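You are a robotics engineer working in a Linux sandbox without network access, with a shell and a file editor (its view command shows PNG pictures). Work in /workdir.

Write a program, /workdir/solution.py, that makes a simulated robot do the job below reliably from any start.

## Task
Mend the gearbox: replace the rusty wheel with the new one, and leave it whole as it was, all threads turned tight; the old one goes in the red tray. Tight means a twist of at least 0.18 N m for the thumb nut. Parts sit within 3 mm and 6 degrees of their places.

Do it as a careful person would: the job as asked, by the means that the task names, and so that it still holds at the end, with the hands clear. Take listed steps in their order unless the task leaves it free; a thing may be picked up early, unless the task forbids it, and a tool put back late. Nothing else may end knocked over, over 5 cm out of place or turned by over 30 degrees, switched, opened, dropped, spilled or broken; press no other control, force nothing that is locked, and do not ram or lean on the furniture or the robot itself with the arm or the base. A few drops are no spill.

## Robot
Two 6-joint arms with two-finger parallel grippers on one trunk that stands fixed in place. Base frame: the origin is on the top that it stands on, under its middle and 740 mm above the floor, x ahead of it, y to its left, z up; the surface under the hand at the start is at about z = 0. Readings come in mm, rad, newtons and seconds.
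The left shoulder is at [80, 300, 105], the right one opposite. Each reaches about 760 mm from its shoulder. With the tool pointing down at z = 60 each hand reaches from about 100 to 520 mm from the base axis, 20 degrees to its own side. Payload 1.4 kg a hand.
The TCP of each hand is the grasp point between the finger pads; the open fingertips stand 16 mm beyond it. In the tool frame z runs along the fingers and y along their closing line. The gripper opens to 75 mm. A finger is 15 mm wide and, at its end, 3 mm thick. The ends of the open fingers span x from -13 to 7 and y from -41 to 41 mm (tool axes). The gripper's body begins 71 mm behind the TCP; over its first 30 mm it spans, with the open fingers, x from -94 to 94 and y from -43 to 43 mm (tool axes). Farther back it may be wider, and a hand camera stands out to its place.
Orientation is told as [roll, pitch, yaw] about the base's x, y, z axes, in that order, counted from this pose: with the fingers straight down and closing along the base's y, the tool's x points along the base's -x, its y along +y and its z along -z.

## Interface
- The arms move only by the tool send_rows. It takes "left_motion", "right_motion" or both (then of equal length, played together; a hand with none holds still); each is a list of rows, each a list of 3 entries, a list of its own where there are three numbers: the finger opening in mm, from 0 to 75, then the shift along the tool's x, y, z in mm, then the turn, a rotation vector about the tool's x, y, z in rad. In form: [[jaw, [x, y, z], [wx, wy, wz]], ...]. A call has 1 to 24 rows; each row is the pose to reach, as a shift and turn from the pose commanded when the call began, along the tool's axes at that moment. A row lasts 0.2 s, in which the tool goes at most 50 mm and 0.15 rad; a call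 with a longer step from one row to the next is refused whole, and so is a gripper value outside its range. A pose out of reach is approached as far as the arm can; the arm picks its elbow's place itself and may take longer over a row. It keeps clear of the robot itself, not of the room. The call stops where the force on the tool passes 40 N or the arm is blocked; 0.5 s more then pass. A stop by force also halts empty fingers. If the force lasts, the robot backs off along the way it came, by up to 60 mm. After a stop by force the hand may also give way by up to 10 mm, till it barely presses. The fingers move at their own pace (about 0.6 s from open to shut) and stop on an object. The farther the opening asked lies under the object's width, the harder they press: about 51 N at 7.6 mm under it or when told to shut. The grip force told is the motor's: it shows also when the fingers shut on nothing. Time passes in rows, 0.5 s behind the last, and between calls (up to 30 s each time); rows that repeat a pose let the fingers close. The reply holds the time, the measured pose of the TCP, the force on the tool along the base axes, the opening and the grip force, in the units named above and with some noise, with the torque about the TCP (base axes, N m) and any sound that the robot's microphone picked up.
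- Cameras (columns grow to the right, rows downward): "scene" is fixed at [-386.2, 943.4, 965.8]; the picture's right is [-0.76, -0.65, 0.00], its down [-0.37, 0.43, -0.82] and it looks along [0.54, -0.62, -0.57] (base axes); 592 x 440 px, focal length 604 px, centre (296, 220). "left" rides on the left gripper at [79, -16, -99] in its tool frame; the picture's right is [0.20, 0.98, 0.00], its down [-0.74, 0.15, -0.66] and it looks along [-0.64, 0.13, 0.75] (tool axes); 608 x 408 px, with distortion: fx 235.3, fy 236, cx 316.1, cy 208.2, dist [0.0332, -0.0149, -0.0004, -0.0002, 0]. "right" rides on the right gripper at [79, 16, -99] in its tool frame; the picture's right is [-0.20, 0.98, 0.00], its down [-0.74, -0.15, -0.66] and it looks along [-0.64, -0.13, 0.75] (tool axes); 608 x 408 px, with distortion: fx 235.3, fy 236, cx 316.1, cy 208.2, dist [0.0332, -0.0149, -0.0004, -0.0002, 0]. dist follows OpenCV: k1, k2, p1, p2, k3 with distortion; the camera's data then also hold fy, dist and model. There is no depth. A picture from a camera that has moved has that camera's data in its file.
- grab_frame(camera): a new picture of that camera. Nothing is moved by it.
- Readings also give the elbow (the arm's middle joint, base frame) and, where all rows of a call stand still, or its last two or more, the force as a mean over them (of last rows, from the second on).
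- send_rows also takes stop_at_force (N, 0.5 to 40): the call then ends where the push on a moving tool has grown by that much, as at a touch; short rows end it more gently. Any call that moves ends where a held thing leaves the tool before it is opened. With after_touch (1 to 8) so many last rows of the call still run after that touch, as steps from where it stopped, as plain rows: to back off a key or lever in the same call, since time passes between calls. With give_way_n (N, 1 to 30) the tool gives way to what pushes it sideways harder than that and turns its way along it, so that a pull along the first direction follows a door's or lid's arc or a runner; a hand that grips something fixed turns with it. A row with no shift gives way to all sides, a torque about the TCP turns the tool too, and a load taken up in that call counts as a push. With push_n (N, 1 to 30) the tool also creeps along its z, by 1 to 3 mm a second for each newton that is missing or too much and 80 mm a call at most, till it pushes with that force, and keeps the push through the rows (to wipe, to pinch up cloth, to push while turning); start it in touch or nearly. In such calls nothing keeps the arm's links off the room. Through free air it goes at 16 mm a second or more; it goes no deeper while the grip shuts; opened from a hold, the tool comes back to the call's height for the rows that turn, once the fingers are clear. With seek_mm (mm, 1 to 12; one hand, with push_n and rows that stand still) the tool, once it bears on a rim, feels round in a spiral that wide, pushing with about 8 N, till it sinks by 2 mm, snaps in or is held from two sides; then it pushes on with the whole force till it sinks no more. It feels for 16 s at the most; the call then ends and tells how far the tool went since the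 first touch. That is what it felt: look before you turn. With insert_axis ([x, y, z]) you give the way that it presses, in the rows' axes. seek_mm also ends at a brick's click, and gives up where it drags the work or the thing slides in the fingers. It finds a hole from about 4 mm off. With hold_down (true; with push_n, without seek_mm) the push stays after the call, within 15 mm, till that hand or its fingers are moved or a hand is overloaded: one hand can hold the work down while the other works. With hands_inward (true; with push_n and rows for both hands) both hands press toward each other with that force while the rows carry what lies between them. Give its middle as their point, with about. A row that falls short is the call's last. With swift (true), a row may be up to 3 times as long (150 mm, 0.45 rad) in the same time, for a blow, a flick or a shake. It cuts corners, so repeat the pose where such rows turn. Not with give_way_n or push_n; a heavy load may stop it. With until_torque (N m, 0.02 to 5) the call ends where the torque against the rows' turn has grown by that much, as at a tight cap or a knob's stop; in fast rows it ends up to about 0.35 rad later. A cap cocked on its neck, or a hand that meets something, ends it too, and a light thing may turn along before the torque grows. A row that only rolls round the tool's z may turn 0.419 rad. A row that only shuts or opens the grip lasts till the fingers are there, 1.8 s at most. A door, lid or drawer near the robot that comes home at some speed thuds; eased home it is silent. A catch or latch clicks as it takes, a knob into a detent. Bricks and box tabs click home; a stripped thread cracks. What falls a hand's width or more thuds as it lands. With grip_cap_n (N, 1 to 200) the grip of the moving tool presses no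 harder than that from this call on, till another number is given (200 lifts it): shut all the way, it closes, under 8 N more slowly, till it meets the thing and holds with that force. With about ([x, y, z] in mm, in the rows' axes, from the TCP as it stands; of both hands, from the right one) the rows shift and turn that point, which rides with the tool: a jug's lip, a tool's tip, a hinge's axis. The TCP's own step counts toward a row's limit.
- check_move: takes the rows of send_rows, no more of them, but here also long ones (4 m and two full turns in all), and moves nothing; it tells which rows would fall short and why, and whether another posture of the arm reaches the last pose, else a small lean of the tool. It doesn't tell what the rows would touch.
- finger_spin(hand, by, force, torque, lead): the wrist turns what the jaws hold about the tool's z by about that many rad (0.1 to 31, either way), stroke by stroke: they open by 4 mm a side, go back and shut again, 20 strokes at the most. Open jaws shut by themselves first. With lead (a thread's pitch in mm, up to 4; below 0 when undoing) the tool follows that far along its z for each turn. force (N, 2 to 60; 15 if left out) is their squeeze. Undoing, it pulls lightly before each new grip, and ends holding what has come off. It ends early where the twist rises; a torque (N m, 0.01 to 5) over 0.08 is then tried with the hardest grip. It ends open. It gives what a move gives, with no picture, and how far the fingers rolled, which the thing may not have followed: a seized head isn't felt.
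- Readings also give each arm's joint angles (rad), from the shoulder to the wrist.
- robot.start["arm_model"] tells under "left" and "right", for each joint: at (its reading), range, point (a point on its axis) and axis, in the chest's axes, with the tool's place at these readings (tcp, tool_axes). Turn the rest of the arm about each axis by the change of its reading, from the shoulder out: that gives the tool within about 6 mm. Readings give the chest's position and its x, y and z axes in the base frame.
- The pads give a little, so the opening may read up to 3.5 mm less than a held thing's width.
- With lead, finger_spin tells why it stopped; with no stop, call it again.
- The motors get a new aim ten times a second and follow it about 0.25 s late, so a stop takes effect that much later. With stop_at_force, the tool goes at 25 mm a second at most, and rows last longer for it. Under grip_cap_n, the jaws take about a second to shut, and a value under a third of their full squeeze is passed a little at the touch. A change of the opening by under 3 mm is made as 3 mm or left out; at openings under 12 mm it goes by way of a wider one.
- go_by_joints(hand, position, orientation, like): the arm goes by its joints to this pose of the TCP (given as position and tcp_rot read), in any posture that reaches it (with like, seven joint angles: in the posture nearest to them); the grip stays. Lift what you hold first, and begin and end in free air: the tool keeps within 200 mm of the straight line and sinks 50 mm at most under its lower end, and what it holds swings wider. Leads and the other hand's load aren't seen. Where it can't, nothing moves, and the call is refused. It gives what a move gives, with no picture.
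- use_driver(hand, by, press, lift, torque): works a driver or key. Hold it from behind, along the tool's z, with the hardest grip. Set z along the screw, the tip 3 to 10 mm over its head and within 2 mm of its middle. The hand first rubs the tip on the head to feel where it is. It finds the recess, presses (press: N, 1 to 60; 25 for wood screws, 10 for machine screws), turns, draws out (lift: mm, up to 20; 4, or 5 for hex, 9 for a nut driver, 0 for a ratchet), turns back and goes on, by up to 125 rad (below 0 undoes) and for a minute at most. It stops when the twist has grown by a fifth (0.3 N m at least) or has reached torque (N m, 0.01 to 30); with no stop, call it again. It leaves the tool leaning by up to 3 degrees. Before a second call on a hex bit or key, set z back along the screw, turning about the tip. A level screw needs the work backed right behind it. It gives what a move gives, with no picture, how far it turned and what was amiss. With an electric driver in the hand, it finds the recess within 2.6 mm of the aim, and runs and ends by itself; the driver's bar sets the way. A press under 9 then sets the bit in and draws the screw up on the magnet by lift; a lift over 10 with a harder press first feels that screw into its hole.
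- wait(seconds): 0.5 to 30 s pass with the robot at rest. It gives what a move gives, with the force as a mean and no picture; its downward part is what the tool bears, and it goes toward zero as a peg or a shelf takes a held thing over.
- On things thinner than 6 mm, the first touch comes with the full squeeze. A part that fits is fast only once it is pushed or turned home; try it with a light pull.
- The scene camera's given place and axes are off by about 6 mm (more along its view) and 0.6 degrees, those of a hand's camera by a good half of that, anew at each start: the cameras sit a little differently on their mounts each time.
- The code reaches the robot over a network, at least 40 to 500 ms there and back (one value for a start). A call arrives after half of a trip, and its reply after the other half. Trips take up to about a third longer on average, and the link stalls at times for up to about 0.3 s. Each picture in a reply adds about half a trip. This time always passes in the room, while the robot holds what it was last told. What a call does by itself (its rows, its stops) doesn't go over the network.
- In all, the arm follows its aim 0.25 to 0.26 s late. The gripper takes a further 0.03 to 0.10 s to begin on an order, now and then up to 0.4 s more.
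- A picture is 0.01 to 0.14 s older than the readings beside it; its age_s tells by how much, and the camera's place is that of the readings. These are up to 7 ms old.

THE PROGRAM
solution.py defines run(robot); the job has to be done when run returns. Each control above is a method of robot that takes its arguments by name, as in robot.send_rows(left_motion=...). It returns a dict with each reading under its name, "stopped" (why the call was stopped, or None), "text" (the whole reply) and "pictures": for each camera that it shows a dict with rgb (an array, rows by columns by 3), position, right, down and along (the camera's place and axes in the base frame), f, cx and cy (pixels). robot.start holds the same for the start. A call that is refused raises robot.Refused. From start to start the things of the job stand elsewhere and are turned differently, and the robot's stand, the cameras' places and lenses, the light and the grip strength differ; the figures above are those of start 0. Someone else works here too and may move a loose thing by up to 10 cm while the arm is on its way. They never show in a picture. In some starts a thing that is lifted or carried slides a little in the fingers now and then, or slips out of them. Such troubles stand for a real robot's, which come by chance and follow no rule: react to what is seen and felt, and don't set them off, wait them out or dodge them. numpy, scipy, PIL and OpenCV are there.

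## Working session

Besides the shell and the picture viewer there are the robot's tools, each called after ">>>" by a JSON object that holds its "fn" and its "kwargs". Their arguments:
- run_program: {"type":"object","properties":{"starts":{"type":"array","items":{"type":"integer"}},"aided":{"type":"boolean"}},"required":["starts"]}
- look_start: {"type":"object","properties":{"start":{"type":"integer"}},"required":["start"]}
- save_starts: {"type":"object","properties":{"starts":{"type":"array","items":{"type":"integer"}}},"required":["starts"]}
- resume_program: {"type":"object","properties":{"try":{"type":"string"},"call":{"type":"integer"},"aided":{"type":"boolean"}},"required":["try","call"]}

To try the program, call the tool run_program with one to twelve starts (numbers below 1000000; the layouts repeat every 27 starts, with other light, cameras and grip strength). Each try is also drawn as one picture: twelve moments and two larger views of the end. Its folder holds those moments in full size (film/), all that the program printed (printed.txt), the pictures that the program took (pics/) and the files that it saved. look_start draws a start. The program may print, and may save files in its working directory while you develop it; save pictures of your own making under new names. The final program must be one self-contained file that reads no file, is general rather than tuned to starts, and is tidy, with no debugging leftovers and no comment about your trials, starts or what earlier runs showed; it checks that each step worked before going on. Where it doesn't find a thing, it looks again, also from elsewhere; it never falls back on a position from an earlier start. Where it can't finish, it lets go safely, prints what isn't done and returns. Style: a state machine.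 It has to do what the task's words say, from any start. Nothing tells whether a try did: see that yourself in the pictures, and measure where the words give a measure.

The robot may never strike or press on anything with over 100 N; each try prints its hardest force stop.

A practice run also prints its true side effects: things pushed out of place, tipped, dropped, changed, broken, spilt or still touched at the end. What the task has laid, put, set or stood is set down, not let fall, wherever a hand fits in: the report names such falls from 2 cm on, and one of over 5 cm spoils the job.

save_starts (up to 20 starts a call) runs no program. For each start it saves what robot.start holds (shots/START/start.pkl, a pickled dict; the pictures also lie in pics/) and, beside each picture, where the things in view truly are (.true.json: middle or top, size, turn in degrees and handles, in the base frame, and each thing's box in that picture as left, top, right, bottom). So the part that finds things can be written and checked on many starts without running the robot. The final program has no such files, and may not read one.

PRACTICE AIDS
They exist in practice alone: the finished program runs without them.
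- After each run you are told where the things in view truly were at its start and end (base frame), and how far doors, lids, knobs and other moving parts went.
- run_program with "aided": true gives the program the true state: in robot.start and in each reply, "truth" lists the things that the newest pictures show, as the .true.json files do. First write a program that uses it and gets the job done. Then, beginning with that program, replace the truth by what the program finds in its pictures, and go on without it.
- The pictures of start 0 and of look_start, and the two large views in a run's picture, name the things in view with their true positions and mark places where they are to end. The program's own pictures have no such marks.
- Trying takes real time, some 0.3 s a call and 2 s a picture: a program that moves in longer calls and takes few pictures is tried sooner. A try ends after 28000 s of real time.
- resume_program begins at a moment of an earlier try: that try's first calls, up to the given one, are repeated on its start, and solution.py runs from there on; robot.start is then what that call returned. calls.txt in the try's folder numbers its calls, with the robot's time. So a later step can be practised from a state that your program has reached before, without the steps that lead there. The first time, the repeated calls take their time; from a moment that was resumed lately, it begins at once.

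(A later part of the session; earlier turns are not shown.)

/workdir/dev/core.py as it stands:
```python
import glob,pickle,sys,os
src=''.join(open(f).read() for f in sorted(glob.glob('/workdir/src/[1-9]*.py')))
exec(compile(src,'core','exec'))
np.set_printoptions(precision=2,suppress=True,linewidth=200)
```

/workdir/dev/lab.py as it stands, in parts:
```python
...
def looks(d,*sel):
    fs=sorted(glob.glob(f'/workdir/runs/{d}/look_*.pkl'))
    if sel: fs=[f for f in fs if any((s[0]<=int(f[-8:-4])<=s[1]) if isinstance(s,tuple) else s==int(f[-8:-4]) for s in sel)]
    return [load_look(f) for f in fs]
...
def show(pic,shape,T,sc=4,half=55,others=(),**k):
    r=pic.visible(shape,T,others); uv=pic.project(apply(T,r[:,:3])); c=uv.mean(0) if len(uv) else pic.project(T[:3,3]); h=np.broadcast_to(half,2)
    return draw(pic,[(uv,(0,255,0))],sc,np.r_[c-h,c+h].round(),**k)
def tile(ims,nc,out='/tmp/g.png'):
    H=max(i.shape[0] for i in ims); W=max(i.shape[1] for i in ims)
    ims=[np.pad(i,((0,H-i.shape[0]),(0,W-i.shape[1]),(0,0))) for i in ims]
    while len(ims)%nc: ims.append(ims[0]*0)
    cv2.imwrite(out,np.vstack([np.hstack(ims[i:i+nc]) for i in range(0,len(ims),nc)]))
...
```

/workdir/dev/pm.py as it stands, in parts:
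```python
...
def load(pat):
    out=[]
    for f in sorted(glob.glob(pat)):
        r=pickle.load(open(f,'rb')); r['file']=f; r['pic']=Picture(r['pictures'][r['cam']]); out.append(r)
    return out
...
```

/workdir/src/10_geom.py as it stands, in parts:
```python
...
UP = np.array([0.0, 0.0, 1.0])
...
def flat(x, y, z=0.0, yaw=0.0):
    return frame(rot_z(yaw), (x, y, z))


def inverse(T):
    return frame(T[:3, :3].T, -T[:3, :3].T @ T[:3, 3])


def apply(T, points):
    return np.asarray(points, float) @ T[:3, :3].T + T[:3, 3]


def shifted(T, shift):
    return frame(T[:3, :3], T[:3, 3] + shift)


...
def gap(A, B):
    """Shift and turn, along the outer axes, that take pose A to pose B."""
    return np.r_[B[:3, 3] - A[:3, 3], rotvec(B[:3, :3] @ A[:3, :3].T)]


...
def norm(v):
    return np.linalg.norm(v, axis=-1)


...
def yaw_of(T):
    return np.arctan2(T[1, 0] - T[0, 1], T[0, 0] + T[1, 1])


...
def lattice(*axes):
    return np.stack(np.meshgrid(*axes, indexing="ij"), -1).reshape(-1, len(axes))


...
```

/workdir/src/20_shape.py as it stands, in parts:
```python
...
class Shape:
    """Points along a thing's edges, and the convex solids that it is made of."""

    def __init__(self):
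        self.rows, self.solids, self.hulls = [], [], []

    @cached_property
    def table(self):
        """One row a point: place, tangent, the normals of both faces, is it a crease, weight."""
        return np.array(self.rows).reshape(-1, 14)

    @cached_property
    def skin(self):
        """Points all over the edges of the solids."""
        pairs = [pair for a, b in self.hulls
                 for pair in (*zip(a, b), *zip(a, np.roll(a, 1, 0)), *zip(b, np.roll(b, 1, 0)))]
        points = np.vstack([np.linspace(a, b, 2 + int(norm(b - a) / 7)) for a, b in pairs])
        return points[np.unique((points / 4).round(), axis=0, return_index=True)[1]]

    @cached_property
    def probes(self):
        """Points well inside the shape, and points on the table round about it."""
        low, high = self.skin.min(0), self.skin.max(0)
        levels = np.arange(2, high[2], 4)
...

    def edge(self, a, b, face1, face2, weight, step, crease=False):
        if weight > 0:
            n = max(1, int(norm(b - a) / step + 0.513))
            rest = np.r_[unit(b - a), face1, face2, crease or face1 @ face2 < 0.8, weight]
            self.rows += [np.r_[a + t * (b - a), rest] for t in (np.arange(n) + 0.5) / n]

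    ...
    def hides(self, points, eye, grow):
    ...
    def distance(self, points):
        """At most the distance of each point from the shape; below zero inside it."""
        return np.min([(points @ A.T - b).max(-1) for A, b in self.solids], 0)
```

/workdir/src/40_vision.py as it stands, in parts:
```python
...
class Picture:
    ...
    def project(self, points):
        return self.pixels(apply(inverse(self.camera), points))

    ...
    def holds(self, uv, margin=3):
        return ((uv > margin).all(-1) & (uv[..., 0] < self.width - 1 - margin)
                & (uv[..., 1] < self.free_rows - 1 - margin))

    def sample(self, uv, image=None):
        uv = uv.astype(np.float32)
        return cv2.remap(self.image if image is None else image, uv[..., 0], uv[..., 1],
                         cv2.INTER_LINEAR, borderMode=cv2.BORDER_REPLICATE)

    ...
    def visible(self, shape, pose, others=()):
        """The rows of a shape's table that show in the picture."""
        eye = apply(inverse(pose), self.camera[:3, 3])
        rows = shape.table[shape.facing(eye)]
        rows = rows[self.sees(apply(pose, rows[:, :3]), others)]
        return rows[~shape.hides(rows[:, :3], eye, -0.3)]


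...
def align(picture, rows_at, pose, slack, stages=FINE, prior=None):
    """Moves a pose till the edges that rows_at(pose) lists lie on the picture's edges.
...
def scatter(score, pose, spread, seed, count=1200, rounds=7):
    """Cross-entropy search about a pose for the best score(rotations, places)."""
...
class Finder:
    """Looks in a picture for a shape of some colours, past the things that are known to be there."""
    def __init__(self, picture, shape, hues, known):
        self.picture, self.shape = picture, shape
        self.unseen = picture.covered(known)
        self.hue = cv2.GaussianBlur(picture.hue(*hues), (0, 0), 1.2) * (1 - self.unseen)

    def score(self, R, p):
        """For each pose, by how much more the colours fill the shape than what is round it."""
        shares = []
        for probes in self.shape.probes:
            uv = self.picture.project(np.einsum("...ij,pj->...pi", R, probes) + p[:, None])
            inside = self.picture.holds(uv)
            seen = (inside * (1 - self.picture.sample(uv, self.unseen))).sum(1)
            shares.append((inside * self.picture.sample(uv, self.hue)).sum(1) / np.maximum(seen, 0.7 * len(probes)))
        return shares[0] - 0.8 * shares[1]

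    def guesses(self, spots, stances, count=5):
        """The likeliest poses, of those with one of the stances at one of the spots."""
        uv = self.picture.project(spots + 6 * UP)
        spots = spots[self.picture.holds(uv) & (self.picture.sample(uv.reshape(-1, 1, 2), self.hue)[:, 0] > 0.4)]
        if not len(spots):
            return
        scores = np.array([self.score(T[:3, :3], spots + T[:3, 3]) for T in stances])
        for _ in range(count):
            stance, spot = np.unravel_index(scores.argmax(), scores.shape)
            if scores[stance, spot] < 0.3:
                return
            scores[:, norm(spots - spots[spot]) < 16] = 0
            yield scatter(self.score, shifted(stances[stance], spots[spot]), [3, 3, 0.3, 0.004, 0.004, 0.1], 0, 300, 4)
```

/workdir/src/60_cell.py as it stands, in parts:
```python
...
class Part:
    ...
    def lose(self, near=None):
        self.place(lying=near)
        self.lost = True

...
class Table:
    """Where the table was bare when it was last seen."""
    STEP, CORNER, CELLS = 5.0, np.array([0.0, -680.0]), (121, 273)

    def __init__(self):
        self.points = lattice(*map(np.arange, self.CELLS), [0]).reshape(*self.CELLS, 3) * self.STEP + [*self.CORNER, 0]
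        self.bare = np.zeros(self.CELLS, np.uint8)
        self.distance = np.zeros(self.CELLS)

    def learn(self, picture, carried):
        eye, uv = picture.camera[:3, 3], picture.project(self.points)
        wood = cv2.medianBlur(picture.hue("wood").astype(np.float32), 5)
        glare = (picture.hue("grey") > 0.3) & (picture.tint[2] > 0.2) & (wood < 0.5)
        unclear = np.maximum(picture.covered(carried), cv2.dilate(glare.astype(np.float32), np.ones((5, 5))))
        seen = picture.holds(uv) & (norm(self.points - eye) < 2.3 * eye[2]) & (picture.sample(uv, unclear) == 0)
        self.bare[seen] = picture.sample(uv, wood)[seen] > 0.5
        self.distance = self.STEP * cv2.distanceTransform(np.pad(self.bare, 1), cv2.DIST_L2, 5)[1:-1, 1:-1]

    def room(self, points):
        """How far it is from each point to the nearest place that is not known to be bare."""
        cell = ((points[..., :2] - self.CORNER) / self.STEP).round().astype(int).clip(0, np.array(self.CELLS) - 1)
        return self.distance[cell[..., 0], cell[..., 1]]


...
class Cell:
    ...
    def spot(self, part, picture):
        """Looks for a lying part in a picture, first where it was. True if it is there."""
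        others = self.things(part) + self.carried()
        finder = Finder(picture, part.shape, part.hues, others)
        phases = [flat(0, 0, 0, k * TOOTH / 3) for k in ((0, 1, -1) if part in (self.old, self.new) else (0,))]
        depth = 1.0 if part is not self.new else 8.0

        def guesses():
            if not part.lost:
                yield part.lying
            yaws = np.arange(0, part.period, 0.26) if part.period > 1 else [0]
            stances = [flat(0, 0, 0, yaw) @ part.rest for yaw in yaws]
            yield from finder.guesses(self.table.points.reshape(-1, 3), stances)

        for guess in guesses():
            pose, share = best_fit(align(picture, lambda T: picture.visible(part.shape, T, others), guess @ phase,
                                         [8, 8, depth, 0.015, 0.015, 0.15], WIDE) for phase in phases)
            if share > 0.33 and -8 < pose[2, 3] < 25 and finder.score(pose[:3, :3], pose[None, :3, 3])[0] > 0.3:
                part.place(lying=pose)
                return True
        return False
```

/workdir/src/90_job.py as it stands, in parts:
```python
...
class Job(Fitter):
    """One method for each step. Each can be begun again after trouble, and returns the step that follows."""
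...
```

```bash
    def take(self, hand, part):
        """From now on the part goes with the hand, whose pads have centred it."""
        held = inverse(hand.pose()) @ self.pose_of(part)
        axis = apply(held, part.grip)
        held = turned(held, [-np.arcsin(held[1, 2]), 0, 0], axis)
        part.place(hand=hand, held=shifted(held, [0, -axis[1], 0]))

    def draw_up(self, part, height):
        """Lifts a held part till its underside is at a height, easing it where it sticks."""
        hand, stuck = part.hand, 0
        while (left := height - self.pose_of(part)[2, 3]) > 1:
            hand.shift(UP * min(left + 2, 20 - hand.lead()), pace=4)
            if hand.lead() > 14:
                stuck += 1
                hand.wiggle(1.5 * stuck, 0.01 * stuck)
            if stuck > 3 or not hand.aim_known:
                return False
        return True

    def pick(self, part, goals=None):
        hand, mounted = self.reach_for(part, goals), part.mounted
        self.squeeze(hand, part)
        self.take(hand, part)
        self.look(hand)
        if not self.draw_up(part, self.pose_of(part)[2, 3] + 12 if mounted is None else part.entry + 6):
            pose = self.pose_of(part)
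            hand.shift(UP * -hand.lead())
            part.place(*((None, pose) if mounted is None else (mounted, None)))
            raise Trouble(f"the {part.name} doesn't come up")

    def fetch(self, part, goals):
        """Gets the part into a hand that can put it at one of the goals, by way of the table if need be."""
        for _ in range(3):
            if not part.hand:
                self.pick(part, goals())
            goal = self.best_goal(part.hand, part, inverse(part.held), goals())[1]
            if goal is not None:
                return goal
            self.park(part, min(self.hands, key=lambda hand: hand.radius(goals()[0])))
        raise Trouble(f"no hand gets the {part.name} to its place")

    # -------- setting down

    def footprint(self, part):
        fingers = apply(inverse(part.held), hand_points(part.jaw))
        points = np.vstack([part.shape.skin, fingers[fingers[:, 2] < 35]])
        return points[np.unique((points[:, :2] / 10).round(), axis=0, return_index=True)[1]]

    def parking_spot(self, part, taker):
        """A pose on bare table, within easy reach of the part's hand and of the hand that is to take it next."""
        hand, grip, outline = part.hand, inverse(part.held), self.footprint(part)
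        spots = self.table.points[::3, ::3].reshape(-1, 3)
        spots = spots[(spots[:, 0] > 90) & (spots[:, 0] < 360) & (self.table.room(spots) > 25)]
        for foot in (hand.chain.foot, taker.chain.foot):
            spots = spots[abs(norm(spots[:, :2] - foot) - 315) < 135]
        options = []
        for yaw in ALL_ROUND:
            stance = flat(0, 0, 0, yaw) @ part.rest
            for spot, room in zip(spots, self.table.room(spots[:, None] + apply(stance, outline)).min(1, initial=99)):
                pose = shifted(stance, spot)
                if room > 14 and abs(hand.roll(pose @ grip)) < 1.6:
                    far = max(0, taker.radius(pose) - 350) / 40 + norm(spot - self.box[:3, 3]) / 500
                    options.append((hand.strain(pose @ grip) + far + max(0, 50 - room) / 20, pose))
        for _, pose in sorted(options, key=lambda option: option[0])[:300]:
            if self.clearance(apply(pose, outline)) > 18 and self.can_work(hand, part, pose @ grip):
                return pose
        return None

    def park(self, part, taker=None):
        hand = part.hand
        for attempt in range(8):
            pose = self.parking_spot(part, taker or hand)
            if pose is None:
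                bearing = (0.5, -0.2, 1.1, -0.8)[attempt % 4] * hand.mirror[1, 1]
                if self.view(flat(*hand.chain.foot, 0, bearing)[:3] @ [290, 0, 0, 1], [hand]):
                    self.look(hand)
                continue
            self.travel(hand, raised(pose, CRUISE) @ inverse(part.held))
            self.look(hand)
            if self.table.room(apply(pose, self.footprint(part))).min() > 6 and self.set_down(part, pose):
                return
        raise Trouble(f"there is no room for the {part.name}")

    def set_down(self, part, pose):
        """Lowers a part from above a pose till it stands, and lets go. False if something is in the way."""
        hand = part.hand
        hand.move(raised(pose, 7) @ inverse(part.held), pace=12)
        hand.settle(raised(pose, 7) @ inverse(part.held), 2.0, 4.0, 0.02, 2)
        for step in (7, 4, 4, 4, 4):
            before = hand.pose()[2, 3]
            hand.shift(-UP * step, pace=3)
            if before - hand.pose()[2, 3] < 1.2 and hand.lead() < -4:
                break
        else:
            raise Trouble(f"the {part.name} finds nothing to stand on")
        if self.pose_of(part)[2, 3] - pose[2, 3] > 7:
            return False
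        lying = self.pose_of(part)
        self.let_go(part, lying=raised(lying, pose[2, 3] - lying[2, 3]))
        if not self.spot(part, self.look(hand)):
            part.lose(part.lying)
        return True

    def let_go(self, part, **place):
        hand = part.hand
        hand.shift(UP * max(0.0, -2.5 - hand.lead()), rest=0)
        part.place(**place)
        hand.grip(part.jaw)
        hand.shift(UP * 30, pace=12)


E
cat > src/80_fit.py <<'E'
# ---------------------------------------------------------------- fitting parts

THREAD_START = 54.2   # height of a nut's underside where its thread takes
TIGHT = 0.45          # N m as the motors tell it, which includes their friction


class Fitter(Handler):
    """Puts parts on their pins and works the thumb nuts."""

    def height_of(self, part):
        return self.pose_of(part)[2, 3]

    def line_up(self, part, seat, height):
        """Holds the part over its seat, by looks at both."""
        hand = part.hand

        def tool():
            return self.box @ raised(seat, height - seat[2, 3]) @ inverse(part.held)

        hand.move(tool(), pace=10)
        for _ in range(5):
            hand.settle(tool(), 0.35, 0.9, 0.006 if part is self.cover else 0.014)
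            self.see_box(hand)
            error = gap(hand.pose(), tool())
            if norm(error[:2]) < 0.5 and abs(error[5]) < (0.007 if part is self.cover else 0.03):
                return
            if norm(error[:2]) > 8:
                raise Trouble("the gearbox has moved")

    def sink(self, part, floor, push):
        """Lowers a part till it stops, and wiggles it where it stops above the floor. True if it gets there."""
        hand, wiggles = part.hand, [4.0, 3.2, 2.4]
        for _ in range(24):
            before = self.height_of(part)
            lead = 5.5 if before > part.entry - 3 else push
            hand.shift(-UP * max(0.0, min(5.0, lead + hand.lead() + min(before - floor, 2.0))), pace=2.5)
            if before - self.height_of(part) > 0.4 or hand.lead() > 1 - lead:
                continue
            if self.height_of(part) < floor + 1.6:
                return True
            if not wiggles:
                break
            hand.wiggle(wiggles.pop(), 0.015 if part is self.cover else 0.06)
        return False

    def insert(self, part, seat, floor, push=6.0):
        """Brings a held part down on its pin or pins."""
        hand = part.hand
        self.travel(hand, self.box @ raised(seat, 76 - seat[2, 3]) @ inverse(part.held))
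        self.see_box(hand)
        for _ in range(3):
            self.line_up(part, seat, part.entry + 2.5)
            if self.sink(part, floor, push):
                return
            self.draw_up(part, part.entry + 5)
        raise Trouble(f"the {part.name} doesn't go on")

    def seat_for(self, part, seat):
        """Fetches a part for a seat, and returns that seat turned as suits the hand."""
        goal = self.fetch(part, lambda: part.alike(self.box @ seat))
        return inverse(self.box) @ goal

    def sits(self, part, picture):
        """Does the picture show the part in its seat?"""
        guesses = [raised(part.mounted, z) for z in (0, 3)]
        pose, share = self.fit_mounted(part, picture, guesses, [0.4, 0.4, 3, 0.01, 0.01, 0.05])
        return share > 0.28 and abs(pose[2, 3] - part.seat[2, 3]) < 2.2

    # -------- thumb nuts

    def axis_of(self, nut):
        return apply(self.box @ nut.mounted, nut.grip)

    def heading_in(self, hand, low, high):
        middle = (low + high) / 2
        return middle + wrap(heading_of(hand.pose()) - middle)

    def regrip(self, hand, nut, start, end):
        hand.grip(nut.jaw - 2)
        if not hand.twirl(self.axis_of(nut), start, end):
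            raise Trouble("the hand was stopped beside a thumb nut")
        self.squeeze(hand, nut)

    def unscrew(self, nut):
        """Turns a nut till a light pull takes it off its stud."""
        hand = self.reach_for(nut, leans=(0.0,))
        low, high = hand.roll_span(self.axis_of(nut))
        heading, rise = self.heading_in(hand, low, high), (high - low) / (2 * np.pi) * THREAD
        for _ in range(18):
            self.regrip(hand, nut, heading, low)
            step = min(rise, THREAD_START - nut.mounted[2, 3])
            if not hand.twirl(self.axis_of(nut), low, high, step):
                raise Trouble("a thumb nut doesn't turn")
            nut.mounted, heading = raised(nut.mounted, step), high
            if nut.mounted[2, 3] > THREAD_START - 0.7:
                aim, before = hand.aim, hand.pose()[2, 3]
                hand.shift(UP * 8, pace=4)
                if hand.pose()[2, 3] - before > 2.5:
                    nut.mounted = raised(nut.mounted, hand.pose()[2, 3] - before)
                    self.take(hand, nut)
                    if self.draw_up(nut, nut.entry + 6):
                        return
                    nut.place(mounted=raised(nut.seat, THREAD_START - nut.seat[2, 3]))
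                hand.glide(aim)
        raise Trouble("a thumb nut doesn't come off")

    def twist(self, hand):
        return hand.reading("moment")[2]

    def tighten(self, hand, nut, heading):
        """Small turns till the twist is enough. Returns the new heading, and whether it is."""
        most = 0.0
        for _ in range(12):
            most = max(most, self.twist(hand))
            if most > TIGHT:
                break
            hand.glide(turned(hand.aim, -0.06 * UP, hand.aim[:3, 3]), rest=2)
            heading -= 0.06
        return heading, most > 0.75 * TIGHT

    def screw_down(self, hand, nut):
        """Turns a gripped nut down its stud till it is tight, and lets go of it."""
        low, high = hand.roll_span(self.axis_of(nut))
        heading = self.heading_in(hand, low, high)
        for _ in range(20):
            if heading - low < 1.0:
                self.regrip(hand, nut, heading, high)
                heading = high
            step = min((heading - low) / (2 * np.pi) * THREAD, nut.mounted[2, 3] - nut.seat[2, 3])
            ran = hand.twirl(self.axis_of(nut) - UP, heading, low, -step, until_torque=0.2)
            nut.mounted, heading = raised(nut.mounted, -step), self.heading_in(hand, low, high)
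            if not ran or self.twist(hand) > 0.25:
                if heading - low < 0.8:
                    self.regrip(hand, nut, heading, low + 2)
                    heading = low + 2
                heading, tight = self.tighten(hand, nut, heading)
                if tight:
                    hand.grip(nut.jaw)
                    hand.shift(UP * 30, pace=12)
                    return
        raise Trouble("a thumb nut doesn't get tight")


E
cat > src/90_job.py <<'E'
# ---------------------------------------------------------------- the job

class Step(Enum):
    SURVEY = "find the gearbox, the new wheel and the red tray"
    CRANK_OFF = "take off the crank"
    NUTS_OFF = "take off the thumb nuts"
    COVER_OFF = "take off the cover"
    OLD_WHEEL_OUT = "put the rusty wheel in the red tray"
    NEW_WHEEL_IN = "put in the new wheel"
    COVER_ON = "put the cover back"
    NUTS_ON = "turn the thumb nuts on tight"
    CRANK_ON = "put the crank back"
    INSPECT = "look the work over"
    DONE = "done"


class Job(Fitter):
    """One method for each step. Each can be begun again after trouble, and returns the step that follows."""

    def __init__(self, robot):
        super().__init__(robot)
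        self.tight = set()

    def survey(self):
        for hand in self.hands:
            if not hand.calibrated:
                if not hand.find_camera():
                    self.retire(hand)
                    hand.find_camera()
                self.locate_box(hand)
            self.locate_box(hand)
            for bearing in (-0.35, 0.25, 0.9):
                if self.view(apply(flat(*hand.chain.foot, 0, bearing * hand.mirror[1, 1]), (310, 0, 0)), [hand]):
                    picture = self.look(hand)
                    for part in (self.tray, self.new):
                        if part.lost:
                            self.spot(part, picture)
        self.locate(self.tray)
        self.locate(self.new)
        return Step.CRANK_OFF

    def put_aside(self, part):
        if part.mounted is not None:
            self.pick(part)
        if part.hand:
            self.park(part)
        if part.lost:
            self.locate(part)

    def crank_off(self):
        self.put_aside(self.crank)
        return Step.NUTS_OFF

    def nuts_off(self):
        for nut in self.nuts:
            if nut.mounted is not None:
                self.unscrew(nut)
            self.put_aside(nut)
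        return Step.COVER_OFF

    def cover_off(self):
        self.put_aside(self.cover)
        return Step.OLD_WHEEL_OUT

    def in_tray(self, part):
        if part.lying is None or part.lost or self.tray.lost:
            return False
        return (abs(apply(inverse(self.tray.lying), part.lying[:3, 3])) < (55, 40, 12)).all()

    def old_wheel_out(self):
        old, tray = self.old, self.tray
        for _ in range(4):
            self.locate(tray)
            self.locate(old)
            if self.in_tray(old):
                return Step.NEW_WHEEL_IN
            goal = self.fetch(old, lambda: old.alike(flat(*tray.lying[:2, 3], 4)))
            self.travel(old.hand, raised(goal, CRUISE) @ inverse(old.held))
            if not self.spot(tray, self.look(old.hand)):
                tray.lose(tray.lying)
            elif norm(gap(goal, tray.lying)[:2]) < 12:
                self.set_down(old, goal)
        raise Trouble("the rusty wheel is not in the tray")

    def brass_turn(self, hand):
        """By how much the brass wheel is turned from how it stood."""
        brass = self.brass
        guesses = [brass.mounted @ flat(0, 0, 0, k * TOOTH / 4) for k in (0, 1, -1, 2)]
        pose, share = self.fit_mounted(brass, self.see_box(hand), guesses, [0.2, 0.2, 0.2, 0.002, 0.002, 0.2])
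        if share > 0.25:
            brass.mounted = brass.seat @ flat(0, 0, 0, wrap(yaw_of(pose) - yaw_of(brass.seat), TOOTH))
        return yaw_of(brass.mounted) - yaw_of(brass.seat)

    def mount(self, part, seat):
        self.insert(part, seat, seat[2, 3])
        hand = part.hand
        self.let_go(part, mounted=seat)
        if not self.sits(part, self.see_box(hand)):
            raise Trouble(f"the {part.name} doesn't sit in its place")
        return hand

    def new_wheel_in(self):
        new = self.new
        seat = self.seat_for(new, new.seat)
        self.travel(new.hand, self.box @ raised(seat, 48) @ inverse(new.held))
        hand = self.mount(new, seat @ flat(0, 0, 0, -self.brass_turn(new.hand)))
        self.brass_turn(hand)
        return Step.COVER_ON

    def cover_on(self):
        self.mount(self.cover, self.seat_for(self.cover, self.cover.seat))
        return Step.NUTS_ON

    def nuts_on(self):
        for nut in self.nuts:
            if nut in self.tight:
                continue
            if nut.mounted is None:
                seat = self.seat_for(nut, nut.seat)
                self.insert(nut, seat, THREAD_START)
                hand = nut.hand
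                nut.place(mounted=raised(seat, THREAD_START - seat[2, 3]))
            else:
                hand = self.reach_for(nut, leans=(0.0,))
                self.squeeze(hand, nut)
            self.screw_down(hand, nut)
            if not self.sits(nut, self.see_box(hand)):
                raise Trouble("a thumb nut is tight before it is down")
            self.tight.add(nut)
        return Step.CRANK_ON

    def crank_on(self):
        crank = self.crank
        turn = yaw_of(self.brass.mounted) - yaw_of(self.brass.seat)
        seat = self.seat_for(crank, crank.seat @ flat(0, 0, 0, turn))
        self.insert(crank, seat, seat[2, 3], push=20)
        hand = crank.hand
        hand.shift(UP * (-2.5 - hand.lead()))
        hand.glide(turned(hand.aim, -turn * UP, hand.aim[:3, 3]))
        self.let_go(crank, mounted=crank.seat)
        if not self.sits(crank, self.see_box(hand)):
            raise Trouble("the crank doesn't sit in its place")
        return Step.INSPECT

    def inspect(self):
        return Step.DONE

    def recover(self):
        """Frees every hand that carries nothing from what it may be gripping."""
        for hand in self.hands:
            if not hand.load and hand.jaw == 0:
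                hand.grip(min(OPEN, hand.opening + 14))

    def withdraw(self):
        """Sets down what is held, and takes the hands out of the way."""
        for hand in self.hands:
            try:
                if hand.load:
                    self.park(hand.load)
                self.retire(hand)
            except Trouble as trouble:
                print(f"The {hand.side} hand is not clear: {trouble}.")


def run(robot):
    job, step, failures = Job(robot), Step.SURVEY, Counter()
    while step is not Step.DONE and failures[step] < 5:
        try:
            job.recover()
            step = getattr(job, step.name.lower())()
        except Trouble as trouble:
            failures[step] += 1
            print(f"Trouble with '{step.value}': {trouble}.")
    job.withdraw()
    left = list(Step)[list(Step).index(step):-1]
    print("Not done: " + "; ".join(s.value for s in left) + "." if left else "The gearbox is mended.")
E
cat > dev/dbg.py <<'E'


# ======== development hooks (not part of the final program)
import pickle, os, re, time, functools, traceback, sys
np.set_printoptions(precision=2,suppress=True,linewidth=220)
def brief(r):
    t=' | '.join(l for l in r['text'].split('\n') if not any(l.startswith(k) for k in('left_','right_','chest','time','left joints allow','right joints allow','taken')))
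    return t[:400]
class DBG: n=0; link=None; job=None; depth=0; log=[]; save=True
def say(*a): print(f'[{DBG.n} {DBG.link.last["time"] if DBG.link else 0:.0f}s]'+' '*DBG.depth,*a,flush=True)
_call=Link.call
def call(self,name,**a):
    r=_call(self,name,**a); DBG.n+=1; DBG.link=self
    b=brief(r)
    if b: say(f'!! {name}: {b}')
    return r
Link.call=call
_play=Hand.play
def play(self,aims,jaw=None,**k):
    a0=self.aim
    try: return _play(self,aims,jaw,**k)
    finally:
        pickle.dump(dict(n=DBG.n,side=self.side,a0=a0,aim=self.aim,known=self.aim_known,rows=len(aims),read=self.read_pose(),q=self.read_joints(),F=self.reading('force'),M=self.reading('moment'),jaw=self.opening,load=self.load and self.load.name,pose=self.pose(),t=self.link.last['time'],where=[f.name for f in traceback.extract_stack()[-6:-1]]),open('plays.pkl','ab'))
Hand.play=play
def snapshot():
    j=DBG.job
    return dict(box=j.box,parts=[dict(name=p.name,mounted=p.mounted,lying=p.lying,lost=p.lost,hand=p.hand and p.hand.side,held=p.held,gripped=p.gripped) for p in j.parts],bare=np.packbits(j.table.bare),state=j.state,spread=j.spread)
_look=Hand.look
def look(self):
    p=_look(self); L=self.link.last; p.n=DBG.n
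    if DBG.save: pickle.dump(dict(data={k:v for k,v in L['pictures'][self.side].items()},side=self.side,tool=self.pose(),C=self.camera,opening=self.opening,q=self.read_joints(),truth=L.get('truth'),time=L['time'],extra=snapshot(),where=[f.name for f in traceback.extract_stack()[:-1] if f.name not in('w','look')][-5:]),open(f'look_{DBG.n:04d}.pkl','wb'))
    return p
Hand.look=look
def hs(h):
    T=h.pose(); return f'{h.side[0]} p={T[:3,3].round(1)} hd={heading_of(T):.2f} tilt={tilt_of(T):.2f} lead={(h.aim[:3,3]-h.read_pose()[:3,3]).round(1)} F={h.reading("force")} Mz={h.reading("moment")[2]} jaw={h.opening}'
def nm(x):
    if isinstance(x,Part): return x.name
    if isinstance(x,Hand): return x.side
    if isinstance(x,np.ndarray) and x.shape==(4,4): return f'<{x[0,3]:.1f},{x[1,3]:.1f},{x[2,3]:.1f} y{np.degrees(yaw_of(x if x[2,2]>0 else x[:3,:3]@DOWN)):.1f} t{np.degrees(tilt_of(x)):.1f}>'
    if isinstance(x,(float,np.floating)): return f'{x:.2f}'
    if isinstance(x,tuple): return '('+', '.join(map(nm,x))+')'
    if isinstance(x,(bool,np.bool_,int,Enum)) or x is None: return str(x)
    if isinstance(x,np.ndarray) and x.size<7: return str(x)
    return '.'
def trace(cls,name,before=True,after=None):
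    f=getattr(cls,name)
    def w(self,*a,**k):
        if isinstance(self,Cell): DBG.job=self
        if before: say(f'> {name}',*map(nm,a))
        DBG.depth+=before
        try: r=f(self,*a,**k)
        finally: DBG.depth-=before
        if after: say(f'< {name}',*([] if before else map(nm,a)),'=',nm(r),after(self,*a))
        return r
    setattr(cls,name,w)
no=lambda *a:''
for n in 'survey crank_off nuts_off cover_off old_wheel_out new_wheel_in cover_on nuts_on crank_on inspect withdraw pick park insert unscrew screw_down'.split(): trace(Job,n)
trace(Job,'travel',False,lambda s,h,*a:hs(h))
for n in 'choose_grip parking_spot fit_mounted sits brass_turn'.split(): trace(Job,n,False,no)
trace(Job,'find_box',False,no)
trace(Job,'fit_held',False,lambda s,p,*a:f'grip at {apply(p.held,p.grip)} axis {p.held[:2,2]} yaw {np.degrees(yaw_of(DOWN@p.held[:3,:3])):.1f}'+(' SLID' if p.held is p.gripped else ''))
trace(Job,'spot',False,lambda s,p,*a:nm(p.lying))
for n in 'close_in squeeze tighten regrip'.split(): trace(Job,n,False,lambda s,h,*a:hs(h))
for n in 'draw_up line_up sink'.split(): trace(Job,n,False,lambda s,p,*a:hs(p.hand)+f' under={s.pose_of(p)[2,3]:.1f}')
trace(Job,'set_down',False,no)
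trace(Hand,'wiggle',False,lambda h,*a:hs(h))
trace(Hand,'twirl',False,lambda h,*a:hs(h))
trace(Hand,'find_camera',False,no)
E
cat > dev/mk.sh <<'E'
#!/bin/sh
cd /workdir; cat src/[1-9]*.py dev/dbg.py $1 > solution.py; python3 -m py_compile solution.py
E
dev/mk.sh; wc solution.py
```

```text
 1743  9277 79594 solution.py
```

```bash
cd /workdir && wc -l src/*.py dev/dbg.py && cat > /tmp/t.py <<'E'
exec(open('/workdir/dev/lab.py').read())
import time
class Fake:
    class Refused(Exception): pass
    start=pickle.load(open('shots/0/start.pkl','rb'))
j=Job(Fake()); j.box=flat(213.5,-31.3,0,np.radians(-91))
ims=[]
for part,ns in((j.tray,(4,6,9,28,166)),(j.new,(1,3,163,204,212,234,237,240,28)),(j.crank,(26,28,63,70,212)),(j.nuts[0],(70,166,125,28)),(j.cover,(161,163,166,212)),(j.old,(210,212,237,28))):
    for p in looks('014_start0',*ns):
        for q in j.parts: q.lose()
        t=time.time(); ok=j.spot(part,p); print(part.name,p.n,ok,round(time.time()-t,2),ok and (part.lying[:3,3],np.degrees(yaw_of(part.lying)).round(1),align(p,lambda T:p.visible(part.shape,T),part.lying,[1,1,1,.01,.01,.01])[1].round(2)))
        if ok: ims.append(show(p,part.shape,part.lying,sc=1.6,half=(75,55),rad=10))
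tile(ims,7)
E
python3 /tmp/t.py
```

```text
  110 src/10_geom.py
  109 src/20_shape.py
   72 src/30_parts.py
  249 src/40_vision.py
  306 src/50_arm.py
  238 src/60_cell.py
  272 src/70_moves.py
  143 src/80_fit.py
  176 src/90_job.py
   68 dev/dbg.py
 1743 totalTraceback (most recent call last):
  File "/tmp/t.py", line 11, in <module>
    t=time.time(); ok=j.spot(part,p); print(part.name,p.n,ok,round(time.time()-t,2),ok and (part.lying[:3,3],np.degrees(yaw_of(part.lying)).round(1),align(p,lambda T:p.visible(part.shape,T),part.lying,[1,1,1,.01,.01,.01])[1].round(2)))
                      ~~~~~~^^^^^^^^
  File "core", line 1076, in spot
  File "core", line 1074, in guesses
  File "core", line 529, in guesses
  File "core", line 370, in sample
cv2.error: OpenCV(4.12.0) /io/opencv/modules/imgproc/src/imgwarp.cpp:1713: error: (-215:Assertion failed) dst.cols < SHRT_MAX && dst.rows < SHRT_MAX && src.cols < SHRT_MAX && src.rows < SHRT_MAX in function 'remap'
```

```bash
cd /workdir && python3 - <<'E'
s=open('src/40_vision.py').read()
s=s.replace('''        spots = spots[self.picture.holds(uv) & (self.picture.sample(uv.reshape(-1, 1, 2), self.hue)[:, 0] > 0.4)]''','''        spots = spots[self.picture.holds(uv) & (self.picture.sample(uv, self.hue) > 0.4)]''')
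s=s.replace("at one of the spots.","at one of a grid of spots.")
open('src/40_vision.py','w').write(s)
s=open('src/60_cell.py').read()
s=s.replace("finder.guesses(self.table.points.reshape(-1, 3), stances)","finder.guesses(self.table.points, stances)")
open('src/60_cell.py','w').write(s)
E
python3 /tmp/t.py
```

```text
red tray 4 False 0.33 False
red tray 6 False 0.3 False
red tray 9 True 0.2 (array([ 335.7 , -265.69,   -0.36]), np.float64(27.6), np.float64(0.4))
red tray 28 False 0.33 False
red tray 166 False 0.31 False
new wheel 1 True 0.11 (array([446.27, 219.12,   0.33]), np.float64(0.6), np.float64(0.65))
new wheel 3 True 0.11 (array([442.74, 209.74,   2.39]), np.float64(0.9), np.float64(0.62))
new wheel 28 False 0.44 False
new wheel 163 True 0.18 (array([434.93, 222.52,   1.14]), np.float64(6.7), np.float64(0.38))
new wheel 204 True 0.26 (array([437.44, 222.63,   0.01]), np.float64(-29.0), np.float64(0.71))
new wheel 212 False 0.42 False
new wheel 234 True 0.11 (array([436.02, 220.05,   1.17]), np.float64(1.2), np.float64(0.6))
new wheel 237 True 0.1 (array([436.54, 219.61,  -0.12]), np.float64(1.3), np.float64(0.57))
new wheel 240 False 0.37 False
crank 26 True 0.26 (array([ 197.98, -398.53,    2.68]), np.float64(-127.1), np.float64(0.53))
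crank 28 True 0.3 (array([ 197.46, -399.62,    2.76]), np.float64(-127.0), np.float64(0.58))
crank 63 False 0.43 False
crank 70 False 0.26 False
crank 212 False 0.68 False
thumb nut 28 False 0.2 False
thumb nut 70 True 0.05 (array([ 186.11, -221.34,    0.01]), np.float64(1.9), np.float64(0.53))
thumb nut 125 True 0.06 (array([ 184.82, -217.47,    0.16]), np.float64(0.4), np.float64(0.46))
thumb nut 166 False 0.21 False
cover 161 True 0.25 (array([216.65, 196.21,   5.95]), np.float64(-6.1), np.float64(0.66))
cover 163 True 0.67 (array([218.57, 197.61,   5.91]), np.float64(-5.8), np.float64(0.72))
cover 166 True 0.47 (array([219.16, 195.58,   5.83]), np.float64(-6.1), np.float64(0.73))
cover 212 True 0.67 (array([582.15, 156.76,  -0.06]), np.float64(178.8), np.float64(0.35))
rusty wheel 28 False 0.02 False
rusty wheel 210 True 0.1 (array([369.5 , 119.63,  -0.22]), np.float64(0.3), np.float64(0.48))
rusty wheel 212 True 0.1 (array([370.45, 121.07,  -0.58]), np.float64(0.2), np.float64(0.45))
rusty wheel 237 True 0.1 (array([370.64, 119.86,  -0.43]), np.float64(0.9), np.float64(0.53))
```

View /tmp/g.png

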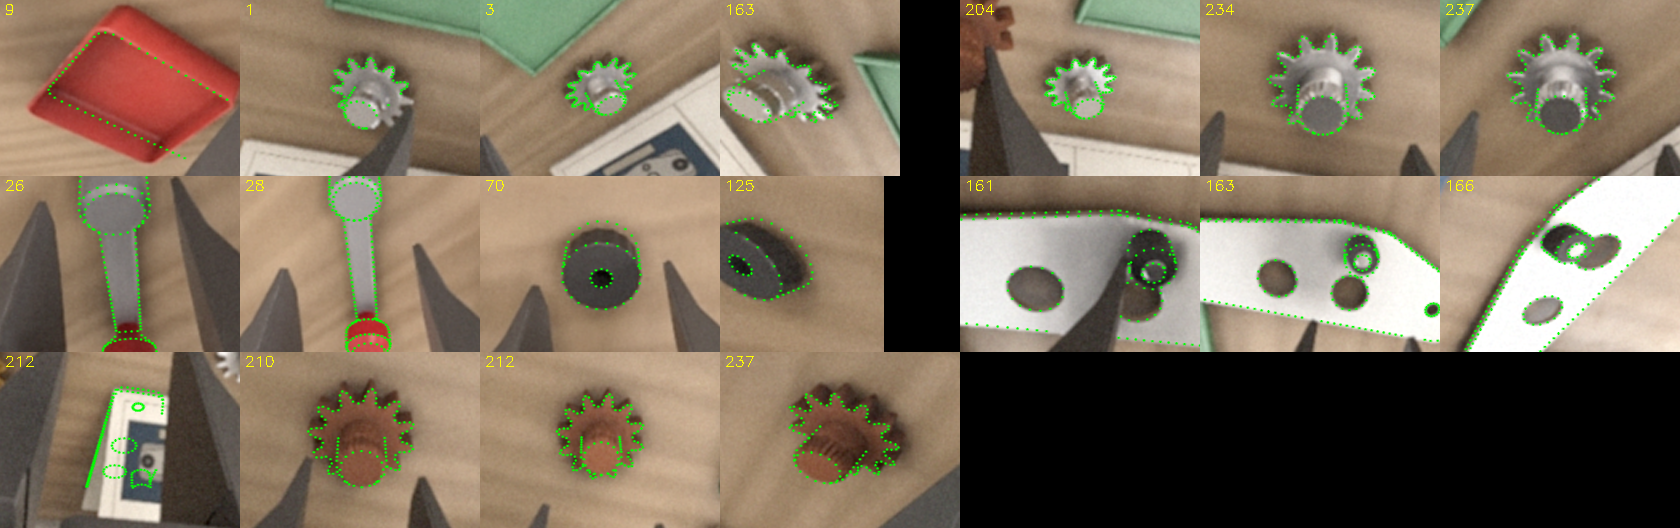

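```bash
cd /workdir && python3 - <<'E'
s=open('src/20_shape.py').read()
a=s.index('    @cached_property\n    def probes'); b=s.index('    def edge(')
s=s[:a]+'''    @cached_property
    def probes(self):
        """Points inside the shape, and points a little way outside it."""
        grid = lattice(*[np.arange(low - 11, high + 11, 3.0) for low, high in zip(self.skin.min(0), self.skin.max(0))])
        grid = np.random.default_rng(0).permutation(grid[grid[:, 2] > 0])
        depth = self.distance(grid)
        around = grid[(depth > 5) & (depth < 10)][:900]
        return grid[depth < -0.9][:70], around[norm(around[:, None] - self.skin).min(1) > 5]

'''+s[b:]
open('src/20_shape.py','w').write(s)
s=open('src/40_vision.py').read()
a=s.index('    def score(self, R, p):')
s=s[:a]+'''    def scorer(self, near):
        """Tells for poses near this one by how much more the colours fill the outline than what is round it."""
        inside, around = self.shape.probes
        eye = apply(inverse(near), self.picture.camera[:3, 3])
        around = around[~self.shape.hides(around + 2 * (around - eye), eye, 3)][:50]

        def score(R, p):
            shares = []
            for probes in (inside, around):
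                uv = self.picture.project(np.einsum("...ij,pj->...pi", R, probes) + p[:, None])
                shown = self.picture.holds(uv)
                seen = (shown * (1 - self.picture.sample(uv, self.unseen))).sum(1)
                shares.append((shown * self.picture.sample(uv, self.hue)).sum(1) / np.maximum(seen, 0.6 * len(probes)))
            return shares[0] - 0.8 * shares[1]
        return score

    def score(self, pose):
        return self.scorer(pose)(pose[:3, :3], pose[None, :3, 3])[0]

    def guesses(self, spots, stances, count=5):
        """The likeliest poses, of those with one of the stances at one of a grid of spots."""
        uv = self.picture.project(spots + 6 * UP)
        spots = spots[self.picture.holds(uv) & (self.picture.sample(uv, self.hue) > 0.4)]
        scores = np.zeros((len(stances), len(spots)))
        _, patch = np.unique((spots / 90).round(), axis=0, return_inverse=True)
        for members in (patch.ravel() == k for k in np.unique(patch)):
            for i, T in enumerate(stances):
                scores[i, members] = self.scorer(shifted(T, spots[members].mean(0)))(T[:3, :3], spots[members] + T[:3, 3])
        for _ in range(count):
            if scores.max(initial=0) < 0.25:
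                return
            stance, spot = np.unravel_index(scores.argmax(), scores.shape)
            scores[:, norm(spots - spots[spot]) < 16] = 0
            pose = shifted(stances[stance], spots[spot])
            yield scatter(self.scorer(pose), pose, [4, 4, 0.3, 0.004, 0.004, 0.12], 0, 300, 4)


'''
open('src/40_vision.py','w').write(s)
s=open('src/60_cell.py').read()
s=s.replace('''            if share > 0.33 and -8 < pose[2, 3] < 25 and finder.score(pose[:3, :3], pose[None, :3, 3])[0] > 0.3:''','''            if min(share, finder.score(pose)) > 0.3 and share + finder.score(pose) > 0.9 and -8 < pose[2, 3] < 25:''')
s=s.replace("(121, 273)","(107, 273)")
open('src/60_cell.py','w').write(s)
s=open('/tmp/t.py').read()
s=s.replace("ims=[]","ims=[]\n_s=Finder.score\ndef sc(self,pose):\n    v=_s(self,pose); S.append((round(float(v),2),round(float(align(self.picture,lambda T:self.picture.visible(self.shape,T),pose,[1,1,1,.01,.01,.01])[1]),2))); return v\nFinder.score=sc")
s=s.replace("t=time.time();","S=[]; t=time.time();").replace(",align(p,lambda T:p.visible(part.shape,T),part.lying,[1,1,1,.01,.01,.01])[1].round(2)))","),list(dict.fromkeys(S)))")
open('/tmp/t.py','w').write(s)
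E
python3 /tmp/t.py
```

```text
red tray 4 True 0.38 (array([ 327.5 , -307.58,    0.15]), np.float64(23.6)) [(0.84, 0.53)]
red tray 6 True 0.3 (array([ 318.13, -295.74,   -0.48]), np.float64(113.7)) [(0.83, 0.64)]
red tray 9 True 0.51 (array([ 330.02, -288.12,    0.5 ]), np.float64(117.3)) [(0.97, 0.64)]
red tray 28 True 0.42 (array([ 326.52, -296.83,    0.7 ]), np.float64(117.9)) [(0.9, 0.68)]
red tray 166 True 0.33 (array([ 337.06, -288.76,    0.36]), np.float64(118.1)) [(0.99, 0.59)]
new wheel 1 True 0.17 (array([446.17, 219.2 ,   0.43]), np.float64(0.7)) [(0.91, 0.65)]
new wheel 3 True 0.36 (array([442.48, 209.76,   2.65]), np.float64(0.8)) [(0.73, 0.22), (0.68, 0.22), (0.84, 0.62)]
new wheel 28 False 0.57 False [(0.85, 0.16), (0.71, 0.18), (0.79, 0.18), (0.72, 0.18), (0.81, 0.16)]
new wheel 163 False 0.52 False [(0.8, 0.21), (0.84, 0.18), (0.57, 0.22), (0.66, 0.23), (0.89, 0.14)]
new wheel 204 True 0.54 (array([437.06, 222.35,   0.52]), np.float64(1.1)) [(0.79, 0.1), (0.21, 0.0), (0.2, 0.18), (0.91, 0.14), (0.84, 0.7)]
new wheel 212 False 0.51 False [(0.73, 0.09), (0.38, 0.0), (0.29, 0.0), (0.39, 0.07), (0.74, 0.17)]
new wheel 234 True 0.37 (array([436.  , 220.04,   1.2 ]), np.float64(1.2)) [(0.6, 0.15), (1.0, 0.14), (0.95, 0.6)]
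new wheel 237 True 0.15 (array([436.51, 219.62,  -0.08]), np.float64(1.3)) [(1.0, 0.58)]
new wheel 240 True 0.24 (array([436.7 , 220.07,  -0.8 ]), np.float64(1.5)) [(0.69, 0.1), (0.94, 0.67)]
crank 26 True 1.09 (array([ 198.15, -398.7 ,    2.32]), np.float64(-127.1)) [(0.98, 0.53)]
crank 28 True 1.44 (array([ 197.68, -399.8 ,    2.21]), np.float64(-127.0)) [(0.99, 0.58)]
crank 63 True 1.59 (array([ 201.61, -400.52,    2.58]), np.float64(-127.0)) [(0.97, 0.51)]
crank 70 True 0.68 (array([ 201.1 , -397.58,    3.09]), np.float64(-128.7)) [(0.99, 0.4)]
crank 212 False 1.33 False [(0.81, 0.25), (0.74, 0.25), (0.8, 0.08), (0.79, 0.08), (0.62, 0.08)]
thumb nut 28 False 0.27 False [(0.88, 0.24), (0.89, 0.25), (0.71, 0.19), (0.6, 0.2), (0.31, 0.32)]
thumb nut 70 True 0.07 (array([ 186.52, -221.52,   -0.39]), np.float64(1.3)) [(0.96, 0.53)]
thumb nut 125 True 0.09 (array([ 184.98, -217.85,    0.03]), np.float64(0.4)) [(0.91, 0.45)]
thumb nut 166 True 0.1 (array([ 186.61, -218.25,   -0.05]), np.float64(-7.1)) [(0.9, 0.5)]
cover 161 False 0.88 False [(0.88, 0.22), (0.92, 0.18), (0.88, 0.26), (0.9, 0.2), (0.89, 0.2)]
cover 163 False 1.43 False [(0.93, 0.17), (0.9, 0.16), (0.96, 0.22), (0.72, 0.2), (0.63, 0.15)]
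cover 166 False 1.25 False [(0.95, 0.08), (0.95, 0.15), (0.85, 0.11), (0.94, 0.18), (0.97, 0.13)]
cover 212 False 1.19 False [(0.89, 0.07), (0.84, 0.22), (0.76, 0.19), (1.0, 0.13), (0.97, 0.07)]
rusty wheel 28 False 0.02 False []
rusty wheel 210 True 0.12 (array([369.45, 119.61,  -0.18]), np.float64(0.2)) [(0.92, 0.48)]
rusty wheel 212 True 0.12 (array([370.41, 121.04,  -0.49]), np.float64(0.1)) [(0.91, 0.45)]
rusty wheel 237 True 0.12 (array([370.6 , 119.84,  -0.48]), np.float64(0.8)) [(0.96, 0.54)]
```

```bash
cd /workdir && python3 - <<'E'
s=open('src/40_vision.py').read()
a=s.index('        def score(R, p):\n            shares'); b=s.index('    def score(self, pose)')
s=s[:a]+'''        def score(R, p):
            shares = []
            for probes, blank in ((inside, 0.6), (around, 0.25)):
                uv = self.picture.project(np.einsum("...ij,pj->...pi", R, probes) + p[:, None])
                seen = self.picture.holds(uv) * (1 - self.picture.sample(uv, self.unseen))
                shares.append((seen * self.picture.sample(uv, self.hue) + (1 - seen) * blank).mean(1))
            return shares[0] - 0.8 * shares[1]
        return score

'''+s[b:]
s=s.replace(" 1.2) * (1 - self.unseen)"," 1.2)").replace("(self.picture.sample(uv, self.hue) > 0.4)]","(self.picture.sample(uv, self.hue - self.unseen) > 0.4)]")
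s=s.replace("count=5","count=7")
s=s.replace('''            scores[:, norm(spots - spots[spot]) < 16] = 0
            pose = shifted(stances[stance], spots[spot])
            yield scatter(self.scorer(pose), pose, [4, 4, 0.3, 0.004, 0.004, 0.12], 0, 300, 4)
''','''            scores[np.ix_([norm(gap(T, stances[stance])[3:]) < 0.6 for T in stances], norm(spots - spots[spot]) < 18)] = 0
            pose = shifted(stances[stance], spots[spot])
            pose = scatter(self.scorer(pose), pose, [4, 4, 0.3, 0.004, 0.004, 0.12], 0, 300, 4)
            if self.picture.holds(self.picture.project(apply(pose, self.shape.skin))).mean() > 0.85:
                yield pose
''')
open('src/40_vision.py','w').write(s)
E
python3 /tmp/t.py
```

```text
red tray 4 False 0.57 False []
red tray 6 False 0.46 False []
red tray 9 True 0.49 (array([ 330.17, -288.23,    0.39]), np.float64(117.2)) [(0.93, 0.64)]
red tray 28 True 0.42 (array([ 330.72, -295.42,   -0.76]), np.float64(115.6)) [(0.86, 0.46)]
red tray 166 False 0.5 False []
new wheel 1 True 0.15 (array([446.07, 219.24,   0.65]), np.float64(0.5)) [(0.8, 0.65)]
new wheel 3 True 0.15 (array([442.48, 209.76,   2.65]), np.float64(0.8)) [(0.84, 0.62)]
new wheel 28 False 0.61 False [(0.85, 0.16), (0.71, 0.18), (0.79, 0.18), (0.72, 0.18), (0.81, 0.16), (0.47, 0.17)]
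new wheel 163 True 0.82 (array([438.73, 223.36,   0.14]), np.float64(0.8)) [(0.88, 0.13), (0.84, 0.16), (0.74, 0.13), (0.73, 0.12), (0.67, 0.14), (0.65, 0.14), (0.63, 0.7)]
new wheel 204 True 0.29 (array([437.06, 222.35,   0.52]), np.float64(1.1)) [(0.88, 0.14), (0.84, 0.7)]
new wheel 212 True 0.31 (array([436.24, 221.62,   1.28]), np.float64(1.0)) [(0.83, 0.14), (0.74, 0.76)]
new wheel 234 True 0.17 (array([436.  , 220.04,   1.2 ]), np.float64(1.2)) [(0.95, 0.6)]
new wheel 237 True 0.16 (array([436.51, 219.62,  -0.08]), np.float64(1.3)) [(1.0, 0.58)]
new wheel 240 True 0.15 (array([436.7 , 220.07,  -0.8 ]), np.float64(1.5)) [(0.94, 0.67)]
crank 26 True 1.25 (array([ 198.45, -398.97,    1.73]), np.float64(-127.1)) [(0.93, 0.54)]
crank 28 True 1.33 (array([ 197.68, -399.8 ,    2.21]), np.float64(-127.0)) [(0.99, 0.58)]
crank 63 True 1.77 (array([ 201.61, -400.52,    2.58]), np.float64(-127.0)) [(0.97, 0.51)]
crank 70 False 1.03 False [(0.7, 0.15), (0.6, 0.19)]
crank 212 False 1.75 False [(0.71, 0.25), (0.75, 0.26), (0.64, 0.28)]
thumb nut 28 False 0.43 False [(0.88, 0.24), (0.89, 0.25), (0.71, 0.19), (0.6, 0.2), (0.31, 0.32), (0.69, 0.19), (0.93, 0.27)]
thumb nut 70 True 0.09 (array([ 186.47, -221.57,   -0.4 ]), np.float64(-2.2)) [(0.91, 0.53)]
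thumb nut 125 False 0.35 False [(0.62, 0.11), (0.5, 0.15), (0.51, 0.18)]
thumb nut 166 True 0.1 (array([ 186.59, -218.27,   -0.07]), np.float64(3.3)) [(0.81, 0.49)]
cover 161 False 0.92 False [(0.79, 0.26), (0.74, 0.16), (0.79, 0.25)]
cover 163 True 1.35 (array([218.56, 197.62,   5.91]), np.float64(-5.8)) [(0.86, 0.72)]
cover 166 False 1.41 False [(0.84, 0.28), (0.79, 0.28)]
cover 212 False 1.37 False []
rusty wheel 28 False 0.02 False []
rusty wheel 210 True 0.13 (array([369.49, 119.61,  -0.23]), np.float64(0.2)) [(0.91, 0.48)]
rusty wheel 212 True 0.15 (array([370.41, 121.04,  -0.49]), np.float64(0.1)) [(0.91, 0.45)]
rusty wheel 237 True 0.15 (array([370.6 , 119.84,  -0.48]), np.float64(0.8)) [(0.96, 0.54)]
```

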